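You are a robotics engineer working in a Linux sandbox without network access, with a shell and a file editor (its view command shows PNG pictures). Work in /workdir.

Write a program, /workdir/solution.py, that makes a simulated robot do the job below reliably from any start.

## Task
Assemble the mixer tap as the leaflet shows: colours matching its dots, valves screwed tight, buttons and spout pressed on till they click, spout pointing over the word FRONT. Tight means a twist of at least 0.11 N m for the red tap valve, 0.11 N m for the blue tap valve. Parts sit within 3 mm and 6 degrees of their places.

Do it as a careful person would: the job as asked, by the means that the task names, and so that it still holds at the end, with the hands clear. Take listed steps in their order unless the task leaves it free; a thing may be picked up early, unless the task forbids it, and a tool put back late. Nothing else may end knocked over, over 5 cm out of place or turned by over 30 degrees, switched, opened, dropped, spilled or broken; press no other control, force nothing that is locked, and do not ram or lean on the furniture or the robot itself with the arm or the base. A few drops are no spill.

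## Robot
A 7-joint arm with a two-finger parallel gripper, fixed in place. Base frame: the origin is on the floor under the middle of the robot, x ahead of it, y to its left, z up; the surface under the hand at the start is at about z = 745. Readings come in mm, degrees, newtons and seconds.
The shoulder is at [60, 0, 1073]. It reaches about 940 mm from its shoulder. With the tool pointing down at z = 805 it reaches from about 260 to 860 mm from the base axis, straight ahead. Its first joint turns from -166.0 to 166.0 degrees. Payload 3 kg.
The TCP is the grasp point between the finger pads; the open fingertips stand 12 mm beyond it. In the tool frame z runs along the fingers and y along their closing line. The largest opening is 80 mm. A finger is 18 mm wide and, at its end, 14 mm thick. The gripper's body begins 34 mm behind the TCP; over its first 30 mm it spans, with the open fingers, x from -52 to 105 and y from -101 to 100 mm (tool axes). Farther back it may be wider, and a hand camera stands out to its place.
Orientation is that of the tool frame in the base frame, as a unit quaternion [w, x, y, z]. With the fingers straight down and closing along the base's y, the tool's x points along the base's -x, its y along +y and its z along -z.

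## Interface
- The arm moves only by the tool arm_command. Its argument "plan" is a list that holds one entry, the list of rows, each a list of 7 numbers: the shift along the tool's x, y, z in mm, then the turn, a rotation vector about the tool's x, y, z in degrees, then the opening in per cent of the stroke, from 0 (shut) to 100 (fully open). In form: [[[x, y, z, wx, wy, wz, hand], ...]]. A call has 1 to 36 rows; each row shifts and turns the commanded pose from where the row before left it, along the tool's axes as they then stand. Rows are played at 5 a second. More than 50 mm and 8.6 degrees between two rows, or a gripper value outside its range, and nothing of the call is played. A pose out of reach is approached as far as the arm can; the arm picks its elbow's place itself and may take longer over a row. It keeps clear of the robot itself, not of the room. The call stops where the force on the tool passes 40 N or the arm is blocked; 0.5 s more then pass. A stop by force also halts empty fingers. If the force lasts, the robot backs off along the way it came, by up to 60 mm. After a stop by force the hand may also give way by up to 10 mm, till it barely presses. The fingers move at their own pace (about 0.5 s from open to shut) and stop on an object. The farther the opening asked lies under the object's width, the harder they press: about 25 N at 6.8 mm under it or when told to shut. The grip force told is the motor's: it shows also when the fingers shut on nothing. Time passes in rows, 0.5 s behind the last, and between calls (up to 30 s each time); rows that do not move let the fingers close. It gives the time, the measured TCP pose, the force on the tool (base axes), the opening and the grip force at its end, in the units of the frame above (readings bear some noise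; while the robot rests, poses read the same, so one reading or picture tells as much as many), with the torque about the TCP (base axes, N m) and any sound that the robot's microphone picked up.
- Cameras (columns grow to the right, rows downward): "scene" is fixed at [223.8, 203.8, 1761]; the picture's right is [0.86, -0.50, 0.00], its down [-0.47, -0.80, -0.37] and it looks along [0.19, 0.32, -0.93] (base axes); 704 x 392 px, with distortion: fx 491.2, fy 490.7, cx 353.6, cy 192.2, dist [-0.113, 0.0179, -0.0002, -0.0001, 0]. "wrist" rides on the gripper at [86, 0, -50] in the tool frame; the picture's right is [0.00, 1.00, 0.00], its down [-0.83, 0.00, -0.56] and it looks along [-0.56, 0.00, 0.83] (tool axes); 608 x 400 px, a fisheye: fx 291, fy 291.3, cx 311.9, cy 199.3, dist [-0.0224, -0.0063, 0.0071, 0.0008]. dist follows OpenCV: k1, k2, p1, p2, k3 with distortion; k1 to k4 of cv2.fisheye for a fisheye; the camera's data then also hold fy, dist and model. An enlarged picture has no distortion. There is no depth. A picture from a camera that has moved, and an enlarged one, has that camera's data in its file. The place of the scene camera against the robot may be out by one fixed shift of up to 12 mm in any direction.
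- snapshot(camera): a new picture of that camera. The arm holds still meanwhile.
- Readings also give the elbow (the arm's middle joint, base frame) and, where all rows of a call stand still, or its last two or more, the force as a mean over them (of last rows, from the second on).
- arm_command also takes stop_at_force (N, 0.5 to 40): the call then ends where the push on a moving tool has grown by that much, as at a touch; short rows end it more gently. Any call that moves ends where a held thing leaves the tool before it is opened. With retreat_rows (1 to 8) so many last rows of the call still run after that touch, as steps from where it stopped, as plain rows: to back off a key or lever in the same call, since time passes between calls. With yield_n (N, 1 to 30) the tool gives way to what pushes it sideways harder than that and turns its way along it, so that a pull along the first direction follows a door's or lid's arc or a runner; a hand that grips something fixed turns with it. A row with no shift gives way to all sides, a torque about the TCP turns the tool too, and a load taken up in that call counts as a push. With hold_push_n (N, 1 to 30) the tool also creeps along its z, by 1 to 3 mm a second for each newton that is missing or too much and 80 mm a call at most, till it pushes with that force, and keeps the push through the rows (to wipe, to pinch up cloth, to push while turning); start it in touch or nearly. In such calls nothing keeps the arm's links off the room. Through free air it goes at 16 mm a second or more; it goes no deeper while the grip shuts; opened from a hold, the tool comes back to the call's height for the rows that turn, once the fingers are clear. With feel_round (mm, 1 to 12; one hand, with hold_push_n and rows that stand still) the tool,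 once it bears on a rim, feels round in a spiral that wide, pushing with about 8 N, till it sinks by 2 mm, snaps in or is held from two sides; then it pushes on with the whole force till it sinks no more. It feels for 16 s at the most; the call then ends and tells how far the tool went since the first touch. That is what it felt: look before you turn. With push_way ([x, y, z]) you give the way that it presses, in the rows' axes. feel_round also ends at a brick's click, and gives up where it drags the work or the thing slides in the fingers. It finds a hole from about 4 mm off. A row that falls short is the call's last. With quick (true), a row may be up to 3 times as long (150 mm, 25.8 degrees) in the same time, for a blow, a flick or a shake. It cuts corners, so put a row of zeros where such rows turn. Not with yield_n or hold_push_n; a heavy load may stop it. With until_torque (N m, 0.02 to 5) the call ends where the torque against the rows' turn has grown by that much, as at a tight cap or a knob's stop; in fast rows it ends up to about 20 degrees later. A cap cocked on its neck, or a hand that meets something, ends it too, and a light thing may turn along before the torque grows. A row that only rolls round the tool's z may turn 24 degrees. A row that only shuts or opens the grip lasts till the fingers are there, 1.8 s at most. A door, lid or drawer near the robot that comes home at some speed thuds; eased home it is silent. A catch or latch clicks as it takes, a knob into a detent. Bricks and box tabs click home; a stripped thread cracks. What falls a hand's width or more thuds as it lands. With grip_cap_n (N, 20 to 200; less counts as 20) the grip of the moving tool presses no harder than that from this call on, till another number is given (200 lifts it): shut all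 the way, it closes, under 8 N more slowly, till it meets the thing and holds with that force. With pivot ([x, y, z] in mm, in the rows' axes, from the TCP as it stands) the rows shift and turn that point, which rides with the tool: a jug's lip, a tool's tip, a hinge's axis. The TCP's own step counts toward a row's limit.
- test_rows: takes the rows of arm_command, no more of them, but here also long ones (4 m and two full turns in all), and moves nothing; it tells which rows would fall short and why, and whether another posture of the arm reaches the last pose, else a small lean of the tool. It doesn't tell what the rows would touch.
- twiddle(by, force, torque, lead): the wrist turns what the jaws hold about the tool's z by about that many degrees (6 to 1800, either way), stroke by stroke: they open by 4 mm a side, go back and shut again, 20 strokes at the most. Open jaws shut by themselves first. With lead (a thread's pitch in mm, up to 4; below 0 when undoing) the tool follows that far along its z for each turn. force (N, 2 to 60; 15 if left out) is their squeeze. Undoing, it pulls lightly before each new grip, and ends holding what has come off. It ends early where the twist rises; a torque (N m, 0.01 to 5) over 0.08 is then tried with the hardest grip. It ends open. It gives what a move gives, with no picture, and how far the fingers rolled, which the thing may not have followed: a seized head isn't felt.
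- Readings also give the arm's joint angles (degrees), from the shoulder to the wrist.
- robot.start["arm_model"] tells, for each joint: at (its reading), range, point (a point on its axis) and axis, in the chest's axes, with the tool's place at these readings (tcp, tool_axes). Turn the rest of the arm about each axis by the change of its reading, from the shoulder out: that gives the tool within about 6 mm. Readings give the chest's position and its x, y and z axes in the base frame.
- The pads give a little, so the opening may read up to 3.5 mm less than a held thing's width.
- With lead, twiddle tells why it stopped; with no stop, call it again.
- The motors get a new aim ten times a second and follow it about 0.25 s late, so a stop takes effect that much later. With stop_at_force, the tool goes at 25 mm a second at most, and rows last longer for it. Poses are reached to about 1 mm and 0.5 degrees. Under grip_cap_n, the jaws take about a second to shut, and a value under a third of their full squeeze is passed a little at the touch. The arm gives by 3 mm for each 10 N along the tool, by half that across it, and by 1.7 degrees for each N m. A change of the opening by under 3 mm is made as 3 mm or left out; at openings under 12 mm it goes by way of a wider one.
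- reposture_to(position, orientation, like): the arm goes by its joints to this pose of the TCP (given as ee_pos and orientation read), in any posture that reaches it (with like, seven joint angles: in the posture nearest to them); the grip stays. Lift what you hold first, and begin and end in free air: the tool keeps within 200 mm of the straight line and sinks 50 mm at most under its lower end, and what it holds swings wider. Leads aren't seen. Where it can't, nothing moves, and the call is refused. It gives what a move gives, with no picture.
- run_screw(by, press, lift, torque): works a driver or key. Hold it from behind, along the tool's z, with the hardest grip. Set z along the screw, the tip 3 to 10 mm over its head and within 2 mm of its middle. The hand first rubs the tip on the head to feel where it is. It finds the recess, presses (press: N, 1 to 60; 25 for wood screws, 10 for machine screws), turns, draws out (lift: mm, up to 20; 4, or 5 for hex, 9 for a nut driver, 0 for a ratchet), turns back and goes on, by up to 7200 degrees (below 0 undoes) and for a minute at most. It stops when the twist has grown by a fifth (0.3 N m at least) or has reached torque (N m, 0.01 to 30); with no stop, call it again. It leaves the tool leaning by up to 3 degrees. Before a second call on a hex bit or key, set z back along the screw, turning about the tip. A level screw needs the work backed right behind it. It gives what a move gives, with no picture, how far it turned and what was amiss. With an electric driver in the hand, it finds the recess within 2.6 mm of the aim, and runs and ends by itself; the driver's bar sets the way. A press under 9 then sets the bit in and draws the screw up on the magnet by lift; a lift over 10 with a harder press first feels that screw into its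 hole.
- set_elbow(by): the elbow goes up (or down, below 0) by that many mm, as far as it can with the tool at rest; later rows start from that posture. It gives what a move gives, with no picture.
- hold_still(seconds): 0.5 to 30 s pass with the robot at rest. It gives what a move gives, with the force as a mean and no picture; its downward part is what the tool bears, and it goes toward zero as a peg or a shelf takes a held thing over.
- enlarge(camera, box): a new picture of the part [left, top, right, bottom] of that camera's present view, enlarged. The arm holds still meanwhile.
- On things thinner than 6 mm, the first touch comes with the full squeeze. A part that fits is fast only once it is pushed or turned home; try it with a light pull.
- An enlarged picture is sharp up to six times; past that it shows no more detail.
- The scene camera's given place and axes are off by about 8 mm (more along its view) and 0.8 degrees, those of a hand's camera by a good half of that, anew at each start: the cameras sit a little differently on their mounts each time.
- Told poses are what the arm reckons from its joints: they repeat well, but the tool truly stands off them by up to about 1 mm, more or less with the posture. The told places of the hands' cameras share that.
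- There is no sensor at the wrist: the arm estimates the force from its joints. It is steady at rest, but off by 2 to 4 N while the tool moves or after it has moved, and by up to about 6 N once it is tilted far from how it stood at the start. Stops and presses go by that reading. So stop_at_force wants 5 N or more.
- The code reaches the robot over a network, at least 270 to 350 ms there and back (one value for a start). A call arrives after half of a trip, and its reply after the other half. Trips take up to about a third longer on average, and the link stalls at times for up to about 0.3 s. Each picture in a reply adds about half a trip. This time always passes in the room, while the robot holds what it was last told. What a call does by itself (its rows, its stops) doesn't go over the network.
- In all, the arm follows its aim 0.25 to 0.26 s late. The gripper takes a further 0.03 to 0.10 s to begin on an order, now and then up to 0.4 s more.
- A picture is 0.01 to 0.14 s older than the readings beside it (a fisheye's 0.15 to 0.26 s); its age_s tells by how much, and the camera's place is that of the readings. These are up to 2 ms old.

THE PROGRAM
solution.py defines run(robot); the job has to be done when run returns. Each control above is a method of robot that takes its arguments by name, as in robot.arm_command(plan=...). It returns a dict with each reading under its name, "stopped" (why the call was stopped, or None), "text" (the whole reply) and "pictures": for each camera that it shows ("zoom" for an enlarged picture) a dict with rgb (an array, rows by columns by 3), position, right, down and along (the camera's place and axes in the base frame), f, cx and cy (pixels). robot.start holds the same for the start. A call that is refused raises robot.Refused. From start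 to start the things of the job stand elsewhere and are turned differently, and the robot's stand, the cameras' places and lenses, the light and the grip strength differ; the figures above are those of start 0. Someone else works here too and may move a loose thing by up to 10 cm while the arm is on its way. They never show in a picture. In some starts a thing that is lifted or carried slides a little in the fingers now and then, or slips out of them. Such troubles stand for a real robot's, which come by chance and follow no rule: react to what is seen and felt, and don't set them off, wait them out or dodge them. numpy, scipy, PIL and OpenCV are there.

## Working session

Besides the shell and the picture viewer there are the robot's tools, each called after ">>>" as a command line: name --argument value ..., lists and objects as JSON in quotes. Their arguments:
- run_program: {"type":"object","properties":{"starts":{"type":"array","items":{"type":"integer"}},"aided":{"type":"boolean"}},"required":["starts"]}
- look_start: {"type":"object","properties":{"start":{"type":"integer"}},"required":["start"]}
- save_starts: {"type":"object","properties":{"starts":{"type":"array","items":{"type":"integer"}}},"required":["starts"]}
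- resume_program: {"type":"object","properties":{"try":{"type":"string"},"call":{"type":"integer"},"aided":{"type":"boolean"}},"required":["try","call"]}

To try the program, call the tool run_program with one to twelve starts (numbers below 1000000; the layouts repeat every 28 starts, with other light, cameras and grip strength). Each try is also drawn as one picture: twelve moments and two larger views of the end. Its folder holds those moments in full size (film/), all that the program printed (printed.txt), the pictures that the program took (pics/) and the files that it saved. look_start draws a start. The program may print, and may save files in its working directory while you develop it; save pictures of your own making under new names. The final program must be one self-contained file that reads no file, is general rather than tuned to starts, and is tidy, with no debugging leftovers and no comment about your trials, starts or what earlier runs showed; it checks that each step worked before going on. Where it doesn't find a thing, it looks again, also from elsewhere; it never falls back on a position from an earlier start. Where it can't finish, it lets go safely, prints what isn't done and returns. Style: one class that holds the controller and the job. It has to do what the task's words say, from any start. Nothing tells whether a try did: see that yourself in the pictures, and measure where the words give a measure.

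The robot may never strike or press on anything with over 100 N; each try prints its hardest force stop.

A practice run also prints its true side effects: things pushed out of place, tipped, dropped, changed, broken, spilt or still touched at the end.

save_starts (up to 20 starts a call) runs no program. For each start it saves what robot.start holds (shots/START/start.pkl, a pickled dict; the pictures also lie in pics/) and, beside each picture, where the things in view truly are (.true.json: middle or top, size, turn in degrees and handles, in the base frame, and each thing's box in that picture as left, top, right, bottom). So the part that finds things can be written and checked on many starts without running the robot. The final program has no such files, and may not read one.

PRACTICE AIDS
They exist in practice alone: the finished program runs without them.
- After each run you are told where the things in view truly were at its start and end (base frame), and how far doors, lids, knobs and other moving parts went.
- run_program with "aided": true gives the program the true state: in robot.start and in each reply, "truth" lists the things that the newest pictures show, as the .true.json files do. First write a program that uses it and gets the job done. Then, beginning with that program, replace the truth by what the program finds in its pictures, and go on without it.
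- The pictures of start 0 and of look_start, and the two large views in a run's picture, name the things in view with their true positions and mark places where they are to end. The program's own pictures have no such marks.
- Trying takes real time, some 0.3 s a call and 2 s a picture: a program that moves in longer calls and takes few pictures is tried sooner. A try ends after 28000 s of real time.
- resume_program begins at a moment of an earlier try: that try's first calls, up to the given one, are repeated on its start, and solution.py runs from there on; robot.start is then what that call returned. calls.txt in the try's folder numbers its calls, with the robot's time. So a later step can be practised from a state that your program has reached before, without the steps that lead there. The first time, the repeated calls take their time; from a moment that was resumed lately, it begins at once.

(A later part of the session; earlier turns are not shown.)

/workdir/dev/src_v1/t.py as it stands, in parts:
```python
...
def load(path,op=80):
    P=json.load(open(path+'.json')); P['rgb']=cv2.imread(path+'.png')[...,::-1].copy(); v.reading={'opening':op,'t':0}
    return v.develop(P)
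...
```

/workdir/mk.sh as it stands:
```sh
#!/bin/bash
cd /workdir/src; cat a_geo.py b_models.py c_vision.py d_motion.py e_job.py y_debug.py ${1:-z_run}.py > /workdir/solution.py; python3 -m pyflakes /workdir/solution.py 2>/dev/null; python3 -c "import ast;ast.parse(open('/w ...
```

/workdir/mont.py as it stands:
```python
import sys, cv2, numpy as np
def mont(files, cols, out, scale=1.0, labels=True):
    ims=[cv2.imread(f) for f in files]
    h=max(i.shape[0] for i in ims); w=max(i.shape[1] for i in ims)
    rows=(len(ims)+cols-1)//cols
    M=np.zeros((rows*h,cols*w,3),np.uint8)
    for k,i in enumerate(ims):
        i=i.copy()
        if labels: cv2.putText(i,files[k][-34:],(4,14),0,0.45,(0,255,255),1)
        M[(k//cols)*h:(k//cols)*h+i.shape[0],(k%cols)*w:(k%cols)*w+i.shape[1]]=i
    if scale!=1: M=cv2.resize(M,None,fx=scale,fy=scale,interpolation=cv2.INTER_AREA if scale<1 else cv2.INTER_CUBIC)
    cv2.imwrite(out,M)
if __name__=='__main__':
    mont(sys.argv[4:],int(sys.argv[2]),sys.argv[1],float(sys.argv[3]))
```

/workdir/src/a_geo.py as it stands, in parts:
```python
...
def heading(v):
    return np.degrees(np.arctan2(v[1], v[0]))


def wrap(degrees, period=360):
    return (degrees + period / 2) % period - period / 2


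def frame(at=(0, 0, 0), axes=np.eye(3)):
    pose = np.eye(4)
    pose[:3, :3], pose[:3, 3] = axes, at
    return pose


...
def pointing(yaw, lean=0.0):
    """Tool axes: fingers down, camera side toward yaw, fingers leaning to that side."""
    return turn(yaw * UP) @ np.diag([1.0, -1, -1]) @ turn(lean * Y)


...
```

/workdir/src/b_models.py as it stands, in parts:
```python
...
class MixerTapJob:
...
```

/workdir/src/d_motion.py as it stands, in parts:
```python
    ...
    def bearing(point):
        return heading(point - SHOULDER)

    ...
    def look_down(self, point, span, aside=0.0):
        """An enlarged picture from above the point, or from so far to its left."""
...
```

```bash
cd /workdir && cut -c1-230 runs/021_start1/log.txt | grep -v " scan \| view " | head -60; echo; cut -c1-230 runs/021_start4/log.txt | grep -v " scan \| view " | head -50
```

```text
   2.2 body [[[548.82, 421.59, 736.23], 0.32], [[535.72, 403.76, 746.28], 0.69]]
   6.2 fingers 0.76 v001
  23.7 calibrated [-2.15, 0.91, 1.74, 0.26, -0.05, -0.25] [537.2, 402.9, 745.35] 44.96 0.12
  31.2 boards [[[782.04, 234.8, 771.35], np.int64(0)], [[257.69, 695.94, 771.35], np.int64(4)]]
  54.8 near [-0.17, -0.16, 0.0] 0.58 v013 <red tap valve [254.0, 635.0, 788.0] y-38.0 t0>
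  54.8 both [253.37, 635.06, 771.49] -8.63 [0.0, 0.0, 1.0] 0.57
  60.2 width 18.4 lean 0.0 yaw -53.58
  70.7 held [-0.69, -0.06, 20.7] was [0.0, 0.0, 20.5] [0.04, 0.07, 0.13] 0.62 v014 <red tap valve [473.0, 467.0, 859.0] y15.0 t0>
  70.7 shift [1.01, 0.24, -7.85]
  77.1 lower 5.54 [-1.0, -2.0, -0.4] False
       !! 151.7 twiddle stopped: the twist at the wrist rose to the torque asked for [473.9, 466.8, 829.7] [-1.1, -0.8, -0.1] 29.9
 151.7 twiddle the twist at the wrist rose to the torque asked for [473.9, 466.8, 829.7] 1084.0
       !! 197.6 twiddle stopped: the twist at the wrist rose to the torque asked for [473.7, 467.1, 829.7] [-0.2, -1.0, 1.0] 29.9
 197.6 twiddle the twist at the wrist rose to the torque asked for [473.7, 467.1, 829.7] 363.0
       !! 258.8 twiddle stopped: the twist at the wrist rose to the torque asked for [473.1, 466.0, 829.9] [-1.0, -1.4, 1.5] 29.2
 258.8 twiddle the twist at the wrist rose to the torque asked for [473.1, 466.0, 829.9] 483.0
 321.1 twiddle None [474.3, 466.5, 829.4] 1020.0
       !! 359.4 twiddle stopped: the twist at the wrist rose to the torque asked for [474.5, 466.0, 829.5] [-0.2, -1.1, 1.6] 30.6
 359.4 twiddle the twist at the wrist rose to the torque asked for [474.5, 466.0, 829.5] 320.0
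 371.9 stray? [473.62, 466.56, 807.48] [0.0, -0.0, 1.0] 0.53 v015 <red tap valve [474.0, 467.0, 824.0] y19.0 t0>
 375.8 stray! [473.52, 466.42, 807.73] [0.0, -0.01, 1.0] 0.57 v016 <red tap valve [474.0, 467.0, 824.0] y19.0 t0>
 383.1 near [-0.18, 0.09, 0.16] 0.61 v017 <red tap valve [474.0, 467.0, 824.0] y19.0 t0>
 383.1 both [473.38, 466.46, 807.71] -12.74 [-0.0, 0.0, 1.0] 0.6
 388.4 width 18.4 lean 0.0 yaw -57.7
       !! 411.9 twiddle stopped: the twist at the wrist rose to the torque asked for [472.0, 465.2, 828.2] [-1.1, -0.6, 0.7] 29.6
 411.9 twiddle the twist at the wrist rose to the torque asked for [472.0, 465.2, 828.2] 60.0
       !! 454.9 twiddle stopped: the twist at the wrist rose to the torque asked for [472.2, 465.1, 828.3] [-0.7, 0.0, -0.4] 29.9
 454.9 twiddle the twist at the wrist rose to the torque asked for [472.2, 465.1, 828.3] 235.0
       !! 495.8 twiddle stopped: the twist at the wrist rose to the torque asked for [471.8, 465.1, 828.8] [-1.7, -1.4, -0.3] 30.6
 495.8 twiddle the twist at the wrist rose to the torque asked for [471.8, 465.1, 828.8] 304.0
       !! 517.7 twiddle stopped: the twist at the wrist rose to the torque asked for [471.9, 464.6, 828.7] [-2.0, -0.6, 0.3] 29.6
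 517.7 twiddle the twist at the wrist rose to the torque asked for [471.9, 464.6, 828.7] 60.0
       !! 545.4 twiddle stopped: the twist at the wrist rose to the torque asked for [471.7, 465.4, 829.5] [-1.4, -0.8, 1.6] 30.3
 545.4 twiddle the twist at the wrist rose to the torque asked for [471.7, 465.4, 829.5] 235.0
 553.4 stray? [471.14, 465.23, 807.91] [0.01, -0.01, 1.0] 0.58 v018 <red tap valve [472.0, 465.0, 824.0] y16.0 t0>
 557.5 stray! [471.27, 465.19, 807.2] [0.0, -0.01, 1.0] 0.6 v019 <red tap valve [472.0, 465.0, 824.0] y16.0 t0>
 564.8 near [0.27, -0.35, 0.74] 0.63 v020 <red tap valve [472.0, 465.0, 824.0] y16.0 t0>
 564.8 both [471.53, 464.92, 807.79] 45.68 [0.0, -0.0, 1.0] 0.62
 570.1 width 18.0 lean 0.0 yaw -59.28
       !! 582.6 twiddle stopped: the twist at the wrist rose to the torque asked for [469.4, 464.1, 828.9] [0.3, 0.2, 0.2] 29.6
 582.6 twiddle the twist at the wrist rose to the torque asked for [469.4, 464.1, 828.9] 2.0
 591.5 seat [-4.69, 0.73, 0.55] [0.05, 0.12, 1.09] 0.67 v021 <red tap valve [470.0, 464.0, 824.0] y16.0 t0> v022 <red tap valve [470.0, 464.0, 824.0] y16.0 t0>
 597.1 stray? [469.68, 463.87, 806.79] [0.0, -0.01, 1.0] 0.54 v023 <red tap valve [470.0, 464.0, 824.0] y16.0 t0>
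 601.1 stray! [469.7, 464.0, 807.76] [0.0, -0.01, 1.0] 0.56 v024 <red tap valve [470.0, 464.0, 824.0] y16.0 t0>
 608.5 near [-0.18, -0.04, -0.32] 0.58 v025 <red tap valve [470.0, 464.0, 824.0] y16.0 t0>
 608.5 both [469.83, 463.92, 807.9] -16.91 [0.0, -0.0, 1.0] 0.58
 613.9 width 18.4 lean 0.0 yaw -61.86
       !! 656.3 twiddle stopped: the twist at the wrist rose to the torque asked for [468.4, 462.8, 830.2] [-0.3, -0.4, 0.6] 29.2
 656.3 twiddle the twist at the wrist rose to the torque asked for [468.4, 462.8, 830.2] 118.0
       !! 726.7 twiddle stopped: the twist at the wrist rose to the torque asked for [468.7, 462.3, 829.5] [-0.9, -1.2, 0.6] 30.6
 726.7 twiddle the twist at the wrist rose to the torque asked for [468.7, 462.3, 829.5] 860.0
       !! 759.9 twiddle stopped: the twist at the wrist rose to the torque asked for [468.3, 462.5, 830.0] [-1.2, -1.1, 0.1] 33.3
 759.9 twiddle the twist at the wrist rose to the torque asked for [468.3, 462.5, 830.0] 91.0
       !! 795.6 twiddle stopped: the twist at the wrist rose to the torque asked for [468.0, 463.0, 829.7] [-0.8, -0.9, 0.5] 30.3
 795.6 twiddle the twist at the wrist rose to the torque asked for [468.0, 463.0, 829.7] 244.0
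       !! 854.8 twiddle stopped: the twist at the wrist rose to the torque asked for [467.7, 461.6, 829.8] [0.6, -1.3, 0.4] 29.9
 854.8 twiddle the twist at the wrist rose to the torque asked for [467.7, 461.6, 829.8] 473.0
 859.8 stray? [467.92, 462.21, 806.37] [-0.0, -0.01, 1.0] 0.55 v026 <red tap valve [468.0, 462.0, 824.0] y17.0 t0>
 863.2 stray! [467.91, 462.3, 807.09] [-0.0, -0.0, 1.0] 0.56 v027 <red tap valve [468.0, 462.0, 824.0] y17.0 t0>
 870.5 near [-0.45, 0.15, 0.17] 0.54 v028 <red tap valve [468.0, 462.0, 824.0] y17.0 t0>

   2.6 body [[[519.22, 454.89, 757.87], 0.09], [[513.89, 442.37, 745.4], 0.25], [[508.11, 440.14, 752.12], 0.33], [[501.1, 432.27, 746.25], 0.68]]
   7.7 fingers 0.77 v001
  26.1 calibrated [1.05, 3.54, 2.8, 0.26, 0.14, 0.02] [501.95, 437.75, 744.75] 44.93 0.1
  33.6 boards [[[730.28, 294.71, 770.75], np.int64(0)], [[227.35, 717.49, 770.75], np.int64(4)]]
  57.9 near [-0.14, 0.52, 0.0] 0.52 v013 <red tap valve [210.0, 661.0, 788.0] y-45.0 t0>
  57.9 both [209.84, 660.6, 771.22] 45.07 [0.0, 0.0, 1.0] 0.51
  63.5 width 18.3 lean 0.0 yaw -59.86
  74.2 held [0.32, -0.0, 23.71] was [-0.0, 0.0, 20.5] [-0.35, -0.26, 0.01] 0.57 v014 <red tap valve [439.0, 502.0, 855.0] y15.0 t0>
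  74.2 shift [-0.45, 0.48, -3.52]
  80.8 lower 5.75 [-0.1, 0.1, 1.9] False
       !! 154.6 twiddle stopped: the twist at the wrist rose to the torque asked for [438.7, 501.4, 831.1] [-0.3, 0.9, 2.5] 30.0
 154.6 twiddle the twist at the wrist rose to the torque asked for [438.7, 501.4, 831.1] 1075.0
       !! 186.3 twiddle stopped: the twist at the wrist rose to the torque asked for [438.6, 500.5, 830.7] [0.8, 0.9, 3.0] 31.2
 186.3 twiddle the twist at the wrist rose to the torque asked for [438.6, 500.5, 830.7] 234.0
       !! 236.5 twiddle stopped: the twist at the wrist rose to the torque asked for [439.4, 499.7, 829.3] [-0.5, 0.4, 2.1] 30.6
 236.5 twiddle the twist at the wrist rose to the torque asked for [439.4, 499.7, 829.3] 501.0
       !! 256.9 twiddle stopped: the twist at the wrist rose to the torque asked for [438.2, 499.0, 829.0] [0.0, 0.6, 3.0] 33.3
 256.9 twiddle the twist at the wrist rose to the torque asked for [438.2, 499.0, 829.0] 12.0
 267.6 seat [-0.67, 0.25, 0.61] [0.16, 0.11, -0.49] 0.6 v015 <red tap valve [438.0, 502.0, 824.0] y15.0 t0> v016 <red tap valve [438.0, 502.0, 824.0] y15.0 t0>
 267.6 DONE red valve 206 MB
 287.3 near [-0.06, 0.33, 0.0] 0.47 v021 <blue tap valve [153.0, 718.0, 788.0] y-45.0 t0>
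 287.3 both [153.07, 717.1, 770.99] -0.89 [0.0, 0.0, 1.0] 0.48
 293.1 width 18.3 lean 0.0 yaw -45.82
 304.7 held [-1.57, -0.02, 20.23] was [0.0, 0.0, 20.5] [0.18, -0.75, 1.03] 0.56 v022 <blue tap valve [565.0, 373.0, 859.0] y16.0 t0>
 304.7 shift [0.65, 1.26, -8.23]
 311.4 lower 5.73 [-1.9, 0.0, 0.0] True
       !! 385.6 twiddle stopped: the twist at the wrist rose to the torque asked for [565.2, 374.2, 828.2] [0.1, 0.3, 2.3] 30.3
 385.6 twiddle the twist at the wrist rose to the torque asked for [565.2, 374.2, 828.2] 1059.0
       !! 430.2 twiddle stopped: the twist at the wrist rose to the torque asked for [565.0, 374.2, 827.8] [0.2, 0.8, 0.9] 30.9
 430.2 twiddle the twist at the wrist rose to the torque asked for [565.0, 374.2, 827.8] 365.0
       !! 462.4 twiddle stopped: the twist at the wrist rose to the torque asked for [565.1, 374.4, 826.7] [0.3, 1.7, 0.7] 30.3
 462.4 twiddle the twist at the wrist rose to the torque asked for [565.1, 374.4, 826.7] 234.0
       !! 487.9 twiddle stopped: the twist at the wrist rose to the torque asked for [565.2, 374.2, 826.6] [0.0, 0.5, 1.5] 29.7
 487.9 twiddle the twist at the wrist rose to the torque asked for [565.2, 374.2, 826.6] 204.0
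       !! 513.9 twiddle stopped: the twist at the wrist rose to the torque asked for [565.4, 374.4, 826.3] [0.1, -0.4, 2.1] 29.7
 513.9 twiddle the twist at the wrist rose to the torque asked for [565.4, 374.4, 826.3] 144.0
 523.3 stray? [565.23, 374.01, 794.72] [0.01, -0.02, 1.0] 0.55 v023 <blue tap valve [565.0, 374.0, 824.0] y16.0 t0>
 527.5 stray! [564.52, 374.0, 806.99] [-0.0, 0.0, 1.0] 0.43 v024 <blue tap valve [565.0, 374.0, 824.0] y16.0 t0>
 535.4 near [-0.6, 0.82, 0.36] 0.42 v025 <blue tap valve [565.0, 374.0, 824.0] y16.0 t0>
 535.4 both [564.26, 374.38, 805.84] 22.41 [-0.0, 0.01, 1.0] 0.44
 541.2 width 20.7 lean 0.0 yaw -82.52
       !! 566.3 twiddle stopped: the twist at the wrist rose to the torque asked for [563.7, 372.2, 827.6] [0.2, 0.4, 1.3] 33.6
 566.3 twiddle the twist at the wrist rose to the torque asked for [563.7, 372.2, 827.6] 101.0
       !! 599.6 twiddle stopped: the twist at the wrist rose to the torque asked for [563.2, 372.2, 827.4] [0.2, 0.4, 2.1] 30.6
 599.6 twiddle the twist at the wrist rose to the torque asked for [563.2, 372.2, 827.4] 204.0
       !! 631.7 twiddle stopped: the twist at the wrist rose to the torque asked for [563.3, 372.3, 827.5] [0.1, 0.3, 1.6] 30.6
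 631.7 twiddle the twist at the wrist rose to the torque asked for [563.3, 372.3, 827.5] 143.0
       !! 663.3 twiddle stopped: the twist at the wrist rose to the torque asked for [562.9, 372.0, 827.6] [-0.2, -0.2, 2.7] 29.7
 663.3 twiddle the twist at the wrist rose to the torque asked for [562.9, 372.0, 827.6] 144.0
       !! 689.0 twiddle stopped: the twist at the wrist rose to the torque asked for [563.5, 372.1, 826.7] [1.0, 0.8, 2.6] 30.9
```

```bash
cd /workdir && cut -c1-230 runs/021_start15/log.txt | grep -v " scan \| view " | head -150
```

```text
   2.4 body []
   5.7 body [[[748.73, -149.87, 747.75], 0.12], [[734.04, -150.99, 740.32], 0.21], [[726.13, -140.62, 752.04], 0.26], [[718.65, -146.22, 744.21], 0.59]]
  10.7 fingers 0.62 v001
  28.8 calibrated [2.36, -2.92, -3.06, 0.03, -0.16, 0.17] [714.21, -144.85, 745.57] -0.14 0.13
  36.6 boards [[[764.53, -405.68, 771.57], np.int64(0)], [[721.26, 263.36, 771.57], np.int64(4)]]
  59.7 near [0.59, -0.6, 0.0] 0.49 v013 <red tap valve [679.0, 219.0, 788.0] y-81.0 t0>
  59.7 both [678.2, 219.22, 770.71] 69.52 [0.0, 0.0, 1.0] 0.47
  65.6 width 18.4 lean 0.0 yaw -50.34
  76.1 held [0.26, -0.11, 19.82] was [-0.0, 0.0, 20.5] [-0.2, -0.04, -0.46] 0.64 v014 <red tap valve [714.0, -55.0, 860.0] y-30.0 t0>
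  76.1 shift [0.88, 0.23, -9.17]
  82.4 lower 5.41 [-0.7, -1.1, 3.5] False
       !! 155.3 twiddle stopped: the twist at the wrist rose to the torque asked for [715.0, -55.1, 827.3] [1.7, 0.0, 2.1] 29.4
 155.3 twiddle the twist at the wrist rose to the torque asked for [715.0, -55.1, 827.3] 1059.0
       !! 189.2 twiddle stopped: the twist at the wrist rose to the torque asked for [714.8, -55.2, 826.9] [-0.1, 1.3, 0.7] 30.4
 189.2 twiddle the twist at the wrist rose to the torque asked for [714.8, -55.2, 826.9] 235.0
       !! 210.8 twiddle stopped: the twist at the wrist rose to the torque asked for [714.7, -55.2, 826.9] [-0.5, 1.2, 0.5] 29.7
 210.8 twiddle the twist at the wrist rose to the torque asked for [714.7, -55.2, 826.9] 61.0
       !! 248.6 twiddle stopped: the twist at the wrist rose to the torque asked for [715.2, -54.9, 826.9] [0.6, 0.0, 1.3] 29.7
 248.6 twiddle the twist at the wrist rose to the torque asked for [715.2, -54.9, 826.9] 117.0
       !! 270.1 twiddle stopped: the twist at the wrist rose to the torque asked for [715.0, -55.2, 826.8] [0.6, 2.0, -0.2] 29.7
 270.1 twiddle the twist at the wrist rose to the torque asked for [715.0, -55.2, 826.8] 60.0
 279.5 stray? [713.8, -55.25, 804.6] [-0.0, -0.01, 1.0] 0.48 v015 <red tap valve [715.0, -55.0, 824.0] y-30.0 t0>
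 283.5 stray! [713.94, -54.81, 809.5] [-0.0, -0.01, 1.0] 0.51 v016 <red tap valve [715.0, -55.0, 824.0] y-30.0 t0>
 290.7 near [0.28, 0.25, -1.92] 0.55 v017 <red tap valve [715.0, -55.0, 824.0] y-30.0 t0>
 290.7 both [713.97, -54.1, 806.84] 59.16 [0.0, -0.0, 1.0] 0.53
 296.7 width 18.4 lean 0.0 yaw -60.7
       !! 308.9 twiddle stopped: the twist at the wrist rose to the torque asked for [712.5, -54.3, 827.2] [-0.4, -0.9, 1.7] 29.7
 308.9 twiddle the twist at the wrist rose to the torque asked for [712.5, -54.3, 827.2] 2.0
 317.9 seat [-2.2, 0.55, 0.33] [0.19, 0.13, -0.08] 0.56 v018 <red tap valve [713.0, -55.0, 824.0] y-30.0 t0> v019 <red tap valve [713.0, -55.0, 824.0] y-30.0 t0>
 317.9 DONE red valve 207 MB
 336.9 near [0.21, -0.64, 0.0] 0.51 v024 <blue tap valve [666.0, 298.0, 788.0] y-81.0 t0>
 336.9 both [665.27, 298.55, 770.55] 8.27 [0.0, 0.0, 1.0] 0.53
 342.7 width 18.4 lean 0.0 yaw -51.59
 354.0 held [0.29, -0.06, 20.08] was [0.0, 0.0, 20.5] [-0.21, -0.05, 0.56] 0.62 v025 <blue tap valve [714.0, -235.0, 860.0] y-29.0 t0>
 354.0 shift [0.59, 0.61, -8.42]
 360.6 lower 5.36 [-0.8, 0.8, 0.3] True
       !! 434.5 twiddle stopped: the twist at the wrist rose to the torque asked for [714.4, -235.0, 828.5] [1.1, -0.5, -0.2] 29.7
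 434.5 twiddle the twist at the wrist rose to the torque asked for [714.4, -235.0, 828.5] 1059.0
       !! 481.2 twiddle stopped: the twist at the wrist rose to the torque asked for [713.9, -234.9, 828.2] [0.0, 1.5, 0.5] 31.1
 481.2 twiddle the twist at the wrist rose to the torque asked for [713.9, -234.9, 828.2] 348.0
       !! 505.1 twiddle stopped: the twist at the wrist rose to the torque asked for [714.0, -234.6, 828.0] [0.3, 0.3, 0.7] 32.7
 505.1 twiddle the twist at the wrist rose to the torque asked for [714.0, -234.6, 828.0] 98.0
       !! 516.5 twiddle stopped: the twist at the wrist rose to the torque asked for [713.7, -234.3, 828.0] [1.1, -0.5, 0.6] 29.7
 516.5 twiddle the twist at the wrist rose to the torque asked for [713.7, -234.3, 828.0] 0.0
 525.5 seat [-0.6, 0.28, -0.13] [0.1, 0.09, 0.17] 0.56 v026 <blue tap valve [714.0, -235.0, 824.0] y-30.0 t0> v027 <blue tap valve [714.0, -235.0, 824.0] y-30.0 t0>
 525.5 DONE blue valve 207 MB
 541.0 near [0.52, 0.18, 0.0] 0.58 v031 <tap shroud [743.0, 229.0, 784.0] y-81.0 t0>
 541.0 both [742.38, 229.28, 771.08] 0.0 [0.0, 0.0, 1.0] 0.53
 546.6 width 32.9 lean 0.0 yaw 18.72
       !! 550.5 arm_command stopped in row 5: the held thing left the tool; the commanded pose is now the measured one [742.7, 229.4, 916.1] [1.7, 0.8, -0.2] 0.0
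 550.5 TROUBLE the red side's shroud slipped out of the fingers
 555.0 stray? [611.47, 199.97, 789.39] [0.35, -0.93, 0.07] 0.63 v032
 562.4 stray! [625.5, 202.96, 804.32] [0.2, -0.96, 0.17] 0.23 v033
 562.4 stray? [620.78, 173.63, 789.37] [-0.45, 0.89, -0.07] 0.57 v034
 564.3 stray! [630.01, 180.6, 804.43] [-0.44, 0.9, -0.02] 0.26 v035
 564.3 stray? [743.59, 228.44, 769.87] [-0.02, 0.07, 1.0] 0.57 v036 <tap shroud [744.0, 230.0, 784.0] y-87.0 t0>
 567.2 stray! [743.37, 230.6, 772.47] [-0.01, 0.0, 1.0] 0.57 v037 <tap shroud [744.0, 230.0, 784.0] y-87.0 t0>
 574.4 near [-0.08, 0.08, -1.22] 0.61 v038 <tap shroud [744.0, 230.0, 784.0] y-87.0 t0>
 574.4 both [743.39, 230.73, 771.47] -0.01 [0.0, -0.0, 1.0] 0.55
 580.6 width 32.2 lean 0.0 yaw 18.8
 588.8 held [0.17, -0.1, 22.82] was [0.01, -0.03, 23.0] [0.03, 0.04, 0.0] 0.63 v039 <tap shroud [715.0, -55.0, 890.0] y-105.0 t0>
 588.8 shift [0.19, -0.1, -8.82]
 596.6 lower 26.91 [-0.4, 0.8, 1.8] True
 599.8 lower 26.61 [-0.5, 0.9, 2.1] True
 603.0 lower 26.61 [-0.1, 1.0, 1.9] True
 608.3 held [0.16, -0.08, 22.83] was [0.17, -0.1, 22.82] [-0.03, -0.04, -0.0] 0.6 v040 <tap shroud [715.0, -56.0, 889.0] y-105.0 t0>
 608.3 shift [1.4, 0.92, -7.62]
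 615.9 lower 28.5 [-0.6, 0.2, 3.6] True
 619.0 lower 28.5 [-0.8, 0.0, 3.3] True
 622.1 lower 28.5 [-0.9, 0.7, 3.0] True
 627.3 held [0.14, -0.07, 22.79] was [0.16, -0.08, 22.83] [-0.08, 0.19, -0.0] 0.63 v041 <red tap valve [713.0, -55.0, 824.0] y-30.0 t0>
 627.3 shift [0.21, -0.61, -7.71]
 635.2 lower 26.55 [-0.8, 2.2, 2.0] True
 638.3 lower 26.55 [-0.8, 1.8, 1.2] True
 641.5 lower 26.25 [-1.2, 2.5, 1.2] True
 646.8 held [0.15, -0.09, 22.81] was [0.14, -0.07, 22.79] [0.04, -0.03, 0.0] 0.62 v042 <tap shroud [715.0, -55.0, 889.0] y-105.0 t1>
 646.8 shift [-0.32, 0.98, -7.57]
 654.6 lower 26.93 [-1.7, 0.8, 2.4] True
 657.8 lower 26.93 [-1.6, 0.7, 2.4] True
 661.0 lower 26.83 [-1.4, 1.1, 2.1] True
 666.2 held [0.16, -0.1, 22.83] was [0.15, -0.09, 22.81] [0.05, -0.06, 0.0] 0.63 v043 <tap shroud [715.0, -54.0, 889.0] y-105.0 t0>
 666.2 shift [0.47, -1.64, -7.13]
 673.8 lower 27.61 [-0.4, 0.7, 3.8] True
 676.9 lower 27.61 [0.2, 1.0, 3.5] True
 680.1 lower 27.51 [0.1, 0.9, 2.7] True
 684.2 TROUBLE the red side's shroud does not go on
 684.2 lay down [564.21, -144.47, 745.57] 0.08
 700.1 stray? [671.91, -41.13, 797.73] [-0.96, 0.12, -0.24] 0.48 v044 <red tap valve [713.0, -55.0, 824.0] y-30.0 t0>
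 707.6 stray! [686.3, -32.81, 776.02] [-0.96, 0.18, -0.2] 0.17 v045 <red tap valve [713.0, -55.0, 824.0] y-30.0 t0>
 707.6 stray? [680.08, -254.07, 777.94] [-0.95, -0.01, -0.3] 0.45 v046 <blue tap valve [714.0, -235.0, 824.0] y-30.0 t0>
 710.7 stray! [685.4, -253.95, 770.62] [-0.98, -0.04, -0.19] 0.19 v047 <blue tap valve [714.0, -235.0, 824.0] y-30.0 t0>
 710.7 stray? [695.73, -55.56, 782.03] [0.16, 0.26, -0.95] 0.37 v048 <red tap valve [713.0, -55.0, 824.0] y-30.0 t0>
 713.8 stray! [702.95, -56.81, 764.52] [0.14, 0.39, -0.91] 0.2 v049 <red tap valve [713.0, -55.0, 824.0] y-30.0 t0>
 727.1 near [0.48, -0.37, 0.0] 0.59 v053 <tap shroud [730.0, 308.0, 784.0] y-81.0 t0>
 727.1 both [729.89, 307.94, 771.39] 0.0 [0.0, 0.0, 1.0] 0.52
 733.2 width 32.2 lean 0.0 yaw 24.83
 742.0 held [0.41, -0.05, 23.08] was [-0.0, 0.0, 23.0] [-0.04, -0.14, -0.0] 0.59 v054 <tap shroud [715.0, -56.0, 889.0] y-105.0 t0>
 742.0 shift [0.1, 0.92, -7.61]
 749.6 lower 27.55 [-0.7, -0.1, 2.1] True
 752.8 lower 27.15 [-0.7, -0.3, 2.0] True
 755.9 lower 27.05 [-0.7, -0.3, 2.4] True
 761.1 held [0.41, -0.06, 23.11] was [0.41, -0.05, 23.08] [0.06, -0.06, -0.0] 0.58 v055 <tap shroud [715.0, -55.0, 890.0] y-105.0 t0>
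 761.1 shift [1.38, 0.08, -8.15]
 768.7 lower 28.23 [1.0, 1.2, 2.3] True
 771.9 lower 28.23 [0.7, 1.1, 2.2] True
 775.1 lower 28.23 [0.8, 1.5, 2.1] True
 780.3 held [0.4, -0.06, 23.09] was [0.41, -0.06, 23.11] [-0.05, 0.09, 0.0] 0.6 v056 <red tap valve [713.0, -55.0, 824.0] y-30.0 t0>
 780.3 shift [0.2, 0.08, -8.53]
 789.6 lower 1.15 [0.2, 0.6, 1.8] False
 796.8 seat [-1.91, 0.24, 0.0] [-0.35, -0.32, -0.0] 0.57 v057 <tap shroud [713.0, -55.0, 820.0] y-105.0 t0> v058 <tap shroud [713.0, -55.0, 820.0] y-105.0 t0>
 796.8 DONE red side's shroud 207 MB
 818.9 boards [[[761.69, -406.26, 771.57], np.int64(0)], [[722.47, 257.97, 771.57], np.int64(2)]]
 840.4 stray? [679.55, -24.26, 775.45] [-0.05, 0.97, -0.25] 0.48 v071 <tap shroud [713.0, -55.0, 820.0] y-105.0 t0>
 848.4 stray! [673.88, -34.42, 750.29] [-0.06, 0.98, -0.21] 0.3 v072 <tap shroud [713.0, -55.0, 820.0] y-105.0 t0>
 848.4 stray? [681.25, -6.66, 789.9] [0.19, -0.19, -0.96] 0.4 v073 <tap shroud [713.0, -55.0, 820.0] y-105.0 t0>
 850.4 stray! [675.87, -27.63, 768.47] [0.23, 0.04, -0.97] 0.18 v074 <tap shroud [713.0, -55.0, 820.0] y-105.0 t0>
 850.4 stray? [690.84, -46.25, 780.69] [-0.98, 0.03, 0.17] 0.39 v075 <tap shroud [713.0, -55.0, 820.0] y-105.0 t0>
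 852.3 stray! [684.4, -56.26, 762.85] [-1.0, -0.0, 0.05] 0.23 v076 <tap shroud [713.0, -55.0, 820.0] y-105.0 t0>
 855.4 stray? [763.91, -273.02, 790.59] [-0.99, -0.0, -0.13] 0.49 v077 <blue tap valve [714.0, -235.0, 824.0] y-30.0 t0>
 862.2 stray! [762.78, -273.59, 789.6] [-0.99, -0.05, -0.16] 0.32 v078 <blue tap valve [714.0, -235.0, 824.0] y-30.0 t0>
 862.2 stray? [749.16, -257.81, 769.56] [0.02, -0.97, -0.23] 0.43 v079 <blue tap valve [714.0, -235.0, 824.0] y-30.0 t0>
 864.3 stray! [747.59, -261.63, 776.71] [0.01, -0.97, -0.26] 0.41 v080 <blue tap valve [714.0, -235.0, 824.0] y-30.0 t0>
 873.8 near [1.03, 1.15, -1.3] 0.26 v081 <blue tap valve [714.0, -235.0, 824.0] y-30.0 t0>
 873.8 TROUBLE the blue side's shroud is not where it was seen
 896.4 boards [[[762.61, -405.98, 771.57], np.int64(0)], [[722.47, 256.9, 771.57], np.int64(2)]]
 917.6 stray? [678.96, -24.05, 774.84] [-0.03, 0.96, -0.27] 0.44 v094 <tap shroud [713.0, -55.0, 820.0] y-105.0 t0>
 925.4 stray! [674.72, -34.04, 751.72] [-0.13, 0.92, -0.37] 0.32 v095 <tap shroud [713.0, -55.0, 820.0] y-105.0 t0>
 925.4 stray? [692.6, -38.72, 782.57] [-0.99, 0.1, 0.04] 0.41 v096 <tap shroud [713.0, -55.0, 820.0] y-105.0 t0>
 927.4 stray! [686.66, -44.28, 770.54] [-0.99, 0.15, 0.01] 0.18 v097 <tap shroud [713.0, -55.0, 820.0] y-105.0 t0>
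 927.4 stray? [681.07, -6.13, 789.32] [0.17, -0.23, -0.96] 0.4 v098 <tap shroud [713.0, -55.0, 820.0] y-105.0 t0>
 929.2 stray! [674.99, -24.72, 765.92] [0.23, -0.23, -0.95] 0.22 v099 <tap shroud [713.0, -55.0, 820.0] y-105.0 t0>
 932.6 stray? [808.79, -328.29, 807.11] [-0.0, -1.0, -0.1] 0.51 v100 <tap spout [759.0, -365.0, 819.0] y-90.0 t0>
 939.8 stray! [808.61, -330.98, 801.63] [-0.13, -0.96, -0.23] 0.17 v101 <tap spout [759.0, -365.0, 819.0] y-90.0 t0>
 939.8 stray? [791.63, -327.5, 799.53] [-0.0, -1.0, -0.1] 0.49 v102 <tap spout [759.0, -365.0, 819.0] y-90.0 t0>
 941.9 stray! [789.49, -330.86, 802.93] [0.0, -0.96, -0.27] 0.16 v103 <tap spout [759.0, -365.0, 819.0] y-90.0 t0>
 941.9 stray? [679.88, -257.64, 763.32] [0.0, -0.97, -0.24] 0.45 v104 <blue tap valve [714.0, -235.0, 824.0] y-30.0 t0>
 944.6 stray! [675.48, -252.62, 744.57] [-0.0, -0.96, -0.27] 0.31 v105 <blue tap valve [714.0, -235.0, 824.0] y-30.0 t0>
 947.9 stray? [712.0, -145.01, 809.14] [-0.0, 0.01, -1.0] 0.73 v106 <tap body [714.0, -145.0, 780.0] y-90.0 t0>
 954.7 stray! [712.57, -143.79, 812.4] [-0.0, -0.05, -1.0] 0.61 v107 <tap body [714.0, -145.0, 780.0] y-90.0 t0>
 962.9 near [-0.72, 1.18, -0.72] 0.5 v108 <tap body [714.0, -145.0, 780.0] y-90.0 t0>
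 962.9 both [712.45, -143.83, 812.89] -0.08 [-0.01, -0.02, -1.0] 0.44
 969.0 width 35.9 lean 0.0 yaw -62.29
 973.2 TROUBLE the blue side's shroud did not come free
 993.9 boards [[[763.9, -405.93, 771.57], np.int64(0)], [[722.41, 258.27, 771.57], np.int64(2)]]
1015.0 stray? [679.06, -28.82, 766.03] [-0.17, 0.94, -0.3] 0.48 v121 <red tap valve [712.0, -55.0, 824.0] y-30.0 t0>
1022.6 stray! [672.36, -33.13, 750.29] [-0.02, 0.92, -0.39] 0.36 v122 <red tap valve [712.0, -55.0, 824.0] y-30.0 t0>
1022.6 stray? [692.97, -39.02, 781.61] [-0.99, 0.14, 0.03] 0.4 v123 <red tap valve [712.0, -55.0, 824.0] y-30.0 t0>
1024.5 stray! [687.36, -43.35, 774.35] [-0.98, 0.2, -0.03] 0.17 v124 <red tap valve [712.0, -55.0, 824.0] y-30.0 t0>
1024.5 stray? [731.84, -36.31, 778.44] [-1.0, -0.01, -0.02] 0.38 v125 <tap shroud [713.0, -55.0, 820.0] y-105.0 t0>
1026.5 stray! [733.87, -32.4, 780.68] [-0.98, -0.09, -0.17] 0.27 v126 <tap shroud [713.0, -55.0, 820.0] y-105.0 t0>
```

```bash
cd /workdir && cut -c1-230 runs/021_start4/log.txt | grep -v " scan \| view " | tail -n +50 | head -40; sed -n 60,104p runs/021_start4/calls.txt | cut -c1-260
```

```text
       !! 689.0 twiddle stopped: the twist at the wrist rose to the torque asked for [563.5, 372.1, 826.7] [1.0, 0.8, 2.6] 30.9
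 689.0 twiddle the twist at the wrist rose to the torque asked for [563.5, 372.1, 826.7] 175.0
 696.8 stray? [563.53, 371.71, 802.75] [0.01, -0.01, 1.0] 0.54 v026 <blue tap valve [564.0, 373.0, 824.0] y15.0 t0>
 701.0 stray! [563.18, 372.08, 808.97] [0.0, -0.0, 1.0] 0.4 v027 <blue tap valve [564.0, 373.0, 824.0] y15.0 t0>
 708.6 near [0.07, 0.23, -1.92] 0.46 v028 <blue tap valve [564.0, 373.0, 824.0] y15.0 t0>
 708.6 both [562.82, 372.54, 806.53] 33.74 [-0.0, 0.0, 1.0] 0.47
 714.5 width 19.8 lean 0.0 yaw -71.19
 776.7 twiddle None [563.0, 371.0, 842.8] 1150.0
 843.2 twiddle None [562.1, 371.1, 844.3] 1080.0
 909.9 twiddle None [561.4, 375.7, 847.6] 1080.0
       !! 964.0 twiddle stopped: it turns too hard, or the strokes slip, at about 0.16 N m [561.4, 370.3, 846.7] [-0.1, -0.9, 1.8] 34.5
 964.0 twiddle it turns too hard, or the strokes slip, at about 0.16 N m [561.4, 370.3, 846.7] 242.0
1026.2 twiddle None [561.9, 368.8, 847.9] 1160.0
60 513.9 s twiddle
61 515.2 s arm_command
62 516.6 s arm_command
63 523.3 s arm_command
64 523.8 s enlarge
65 527.5 s arm_command
66 528.0 s enlarge
67 532.4 s arm_command
68 535.4 s arm_command
69 535.8 s enlarge
70 540.0 s arm_command
71 541.2 s arm_command
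72 542.9 s arm_command
73 566.3 s twiddle
74 599.6 s twiddle
75 631.7 s twiddle
76 663.3 s twiddle
77 689.0 s twiddle
78 690.3 s arm_command
79 691.5 s arm_command
80 696.8 s arm_command
81 697.2 s enlarge
82 701.0 s arm_command
83 701.5 s enlarge
84 705.8 s arm_command
85 708.6 s arm_command
86 709.0 s enlarge
87 713.2 s arm_command
88 714.5 s arm_command
89 716.8 s arm_command
90 776.7 s twiddle
91 843.2 s twiddle
92 909.9 s twiddle
93 964.0 s twiddle
94 1026.2 s twiddle
95 1027.5 s arm_command
96 1028.8 s arm_command
97 1032.3 s arm_command
98 1033.6 s arm_command
99 1035.7 s arm_command
100 1037.0 s arm_command
101 1038.1 s arm_command
102 1039.3 s arm_command
103 1040.8 s arm_command
104 1041.9 s arm_command
```

```bash
cd /workdir && python3 mont.py pics/m1.png 3 0.8 runs/021_start15/v044.jpg runs/021_start15/v032.jpg runs/021_start15/v036.jpg runs/021_start15/v045.jpg runs/021_start15/v106.jpg runs/021_start15/v057.jpg
```

```text
(no output)
```

View /workdir/pics/m1.png

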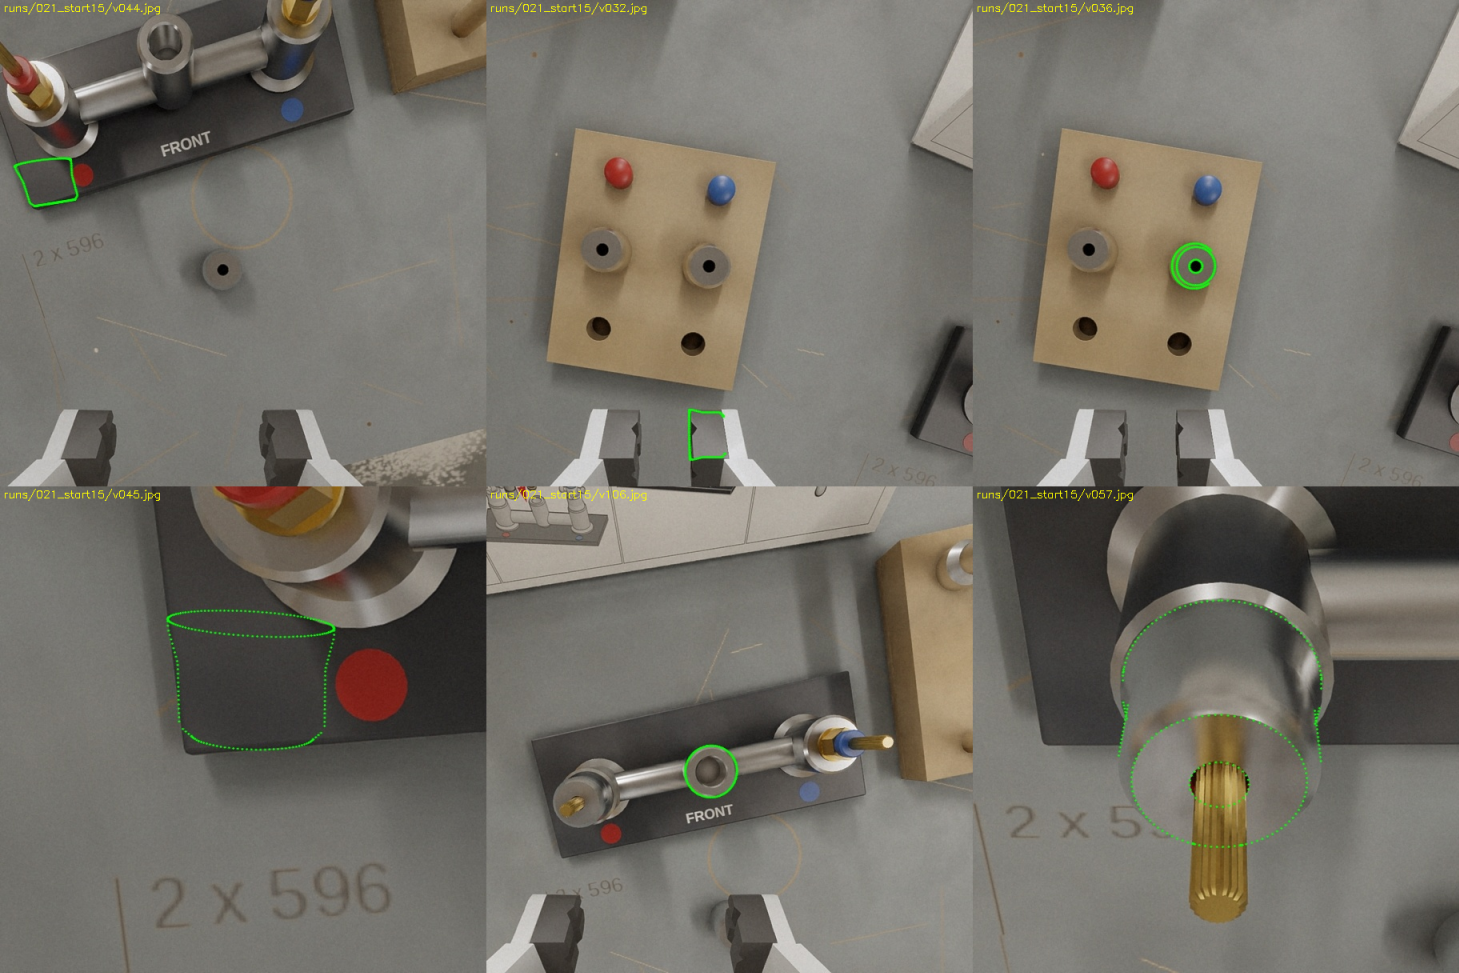

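```bash
cd /workdir && ls runs/021_start4/ | grep -v "^v0" ; ls runs/021_start4/pics | head -30; python3 - <<'EOF'
import pickle
s=pickle.load(open('shots/12/start.pkl','rb'))
print(s.keys()); print(s['arm_model']); print(s['joint angles'], s['ee_pos'], s['orientation'])
EOF
ls shots | tr '\n' ' '; python3 - <<'EOF'
import json,glob
f=sorted(glob.glob('/workdir/shots/12/pics/*true*'))[0]; print(open(f).read()[:900])
EOF
```

```text
calls.txt
film
film.png
log.txt
pics
printed.txt
solution.py
000_scene.json
000_scene.png
000_wrist.json
000_wrist.png
002_wrist.json
002_wrist.png
005_zoom.json
005_zoom.png
006_zoom.json
006_zoom.png
009_zoom.json
009_zoom.png
011_zoom.json
011_zoom.png
014_zoom.json
014_zoom.png
016_zoom.json
016_zoom.png
019_zoom.json
019_zoom.png
022_wrist.json
022_wrist.png
025_zoom.json
025_zoom.png
029_zoom.json
029_zoom.png
037_zoom.json
037_zoom.png
053_zoom.json
053_zoom.png
dict_keys(['stopped', 'text', 't', 'ee_pos', 'orientation', 'force', 'torque', 'opening', 'grip_force', 'joint angles', 'elbow', 'chest position', 'chest axes', 'pictures', 'arm_model'])
{'at': [57.04, -2.81, 0.21, 124.59, -0.06, 58.23, 57.47], 'range': [[-164.0, 164.0], [-99.0, 99.0], [-164.0, 164.0], [6.0, 174.0], [-164.0, 164.0], [-33.0, 179.0], [-209.0, 119.0]], 'point': [[60.0, 0.0, 0.0], [60.0, 0.0, 0.0], [51.6, -13.0, 315.6], [96.1, 56.3, 319.7], [296.3, 367.4, 187.6], [296.3, 367.4, 187.6], [343.9, 441.3, 80.6]], 'axis': [[0.0, 0.0, 1.0], [-0.839, 0.5441, 0.0], [-0.0267, -0.0412, 0.9988], [-0.841, 0.541, -0.0002], [0.46, 0.7149, -0.5266], [-0.8413, 0.5406, -0.001], [0.0008, -0.0006, -1.0]], 'slides': [False, False, False, False, False, False, False], 'tcp': [344.0, 441.3, -19.4], 'tool_axes': [[-1.0, 0.0034, -0.0008], [0.0034, 1.0, -0.0006], [0.0008, -0.0006, -1.0]]}
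[57.0, -2.8, 0.2, 124.6, -0.1, 58.2, 57.5] [344.1, 441.4, 1053.6] [0.0, 0.002, 1.0, 0.0]
0 1 10 11 12 13 14 15 16 17 18 19 2 20 21 22 23 24 25 26 27 3 4 5 6 7 8 9 {"time_s": 0.0, "things": [{"name": "tap shroud", "centre": [357.0, 586.0, 784.0], "size": [36.0, 36.0, 27.0], "yaw": -44.0, "tilt": 0, "foot_top_z": [771.0, 798.0], "box": [252, 258, 276, 284]}, {"name": "cross handle", "centre": [820.0, 99.0, 781.0], "size": [58.0, 58.0, 16.0], "yaw": -45.0, "tilt": 0, "foot_top_z": [773.0, 789.0], "box": [469, 174, 491, 183]}, {"name": "tap shroud", "centre": [299.0, 642.0, 784.0], "size": [36.0, 36.0, 27.0], "yaw": -44.0, "tilt": 0, "foot_top_z": [771.0, 798.0], "box": [208, 277, 235, 305]}, {"name": "cross handle", "centre": [887.0, 166.0, 781.0], "size": [58.0, 58.0, 16.0], "yaw": -45.0, "tilt": 0, "foot_top_z": [773.0, 789.0], "box": [437, 168, 458, 176]}, {"name": "red tap valve", "centre": [312.0, 539.0, 788.0], "size": [24.0, 24.0, 70.0], "yaw": -44.0, "tilt": 0, "foot_top_z": [753.0, 823.0], "box": [285, 258, 302, 295]}, {"name": "red index bu
```

View /workdir/runs/021_start4/film.png

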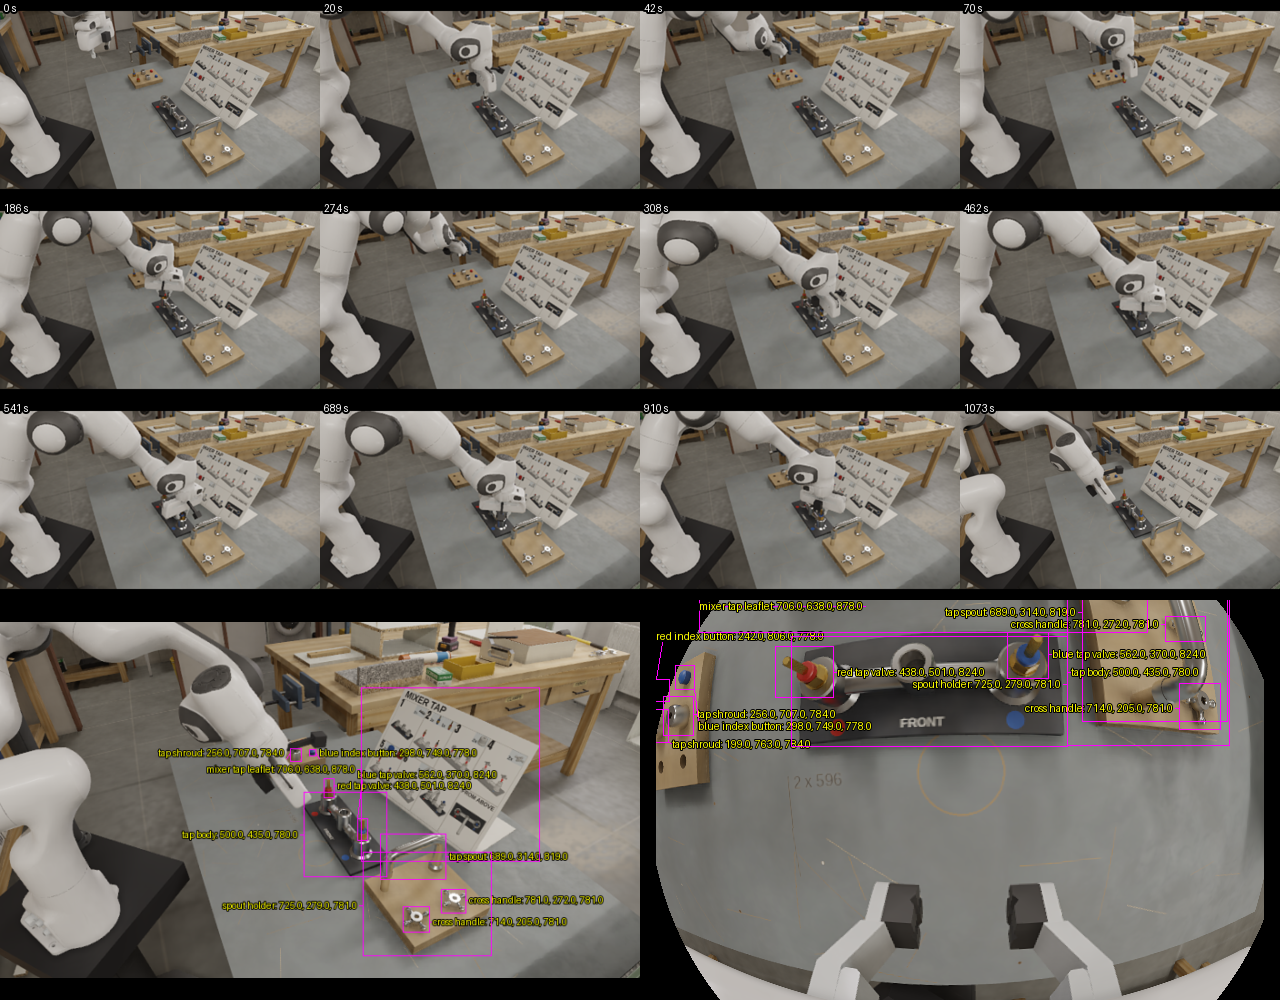

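```bash
cd /workdir && cat > src/z_exp.py <<'EOF'


def run(robot):
    print(robot.start["joint angles"], robot.start["elbow"], robot.start["ee_pos"], robot.start["orientation"])
    robot.start = {**robot.start, **robot.snapshot(camera="wrist")}
    j = MixerTapJob(robot)
    print("yaw-az", wrap(heading(j.tool[:3, 0]) - j.bearing(j.tool[:3, 3])))
    for k in range(3):
        try:
            j.look_down(np.array([565., 374, 807]), 60, 30)
        except Trouble as t:
            print(t, j.reading["text"][:400])
        print(j.reading["joint angles"], j.reading["elbow"], j.reading["ee_pos"], wrap(heading(j.tool[:3, 0]) - j.bearing(j.tool[:3, 3])))
    goal = frame([480, 420, 1000], pointing(225))
    q = np.roll(Rotation.from_matrix(goal[:3, :3]).as_quat(), 1)
    r = robot.reposture_to(position=goal[:3, 3].tolist(), orientation=q.tolist(), like=[45, 0, 0, 125, 0, 55, 0])
    print(r["text"][:600])
EOF
./mk.sh z_exp
```

```text
(no output)
```

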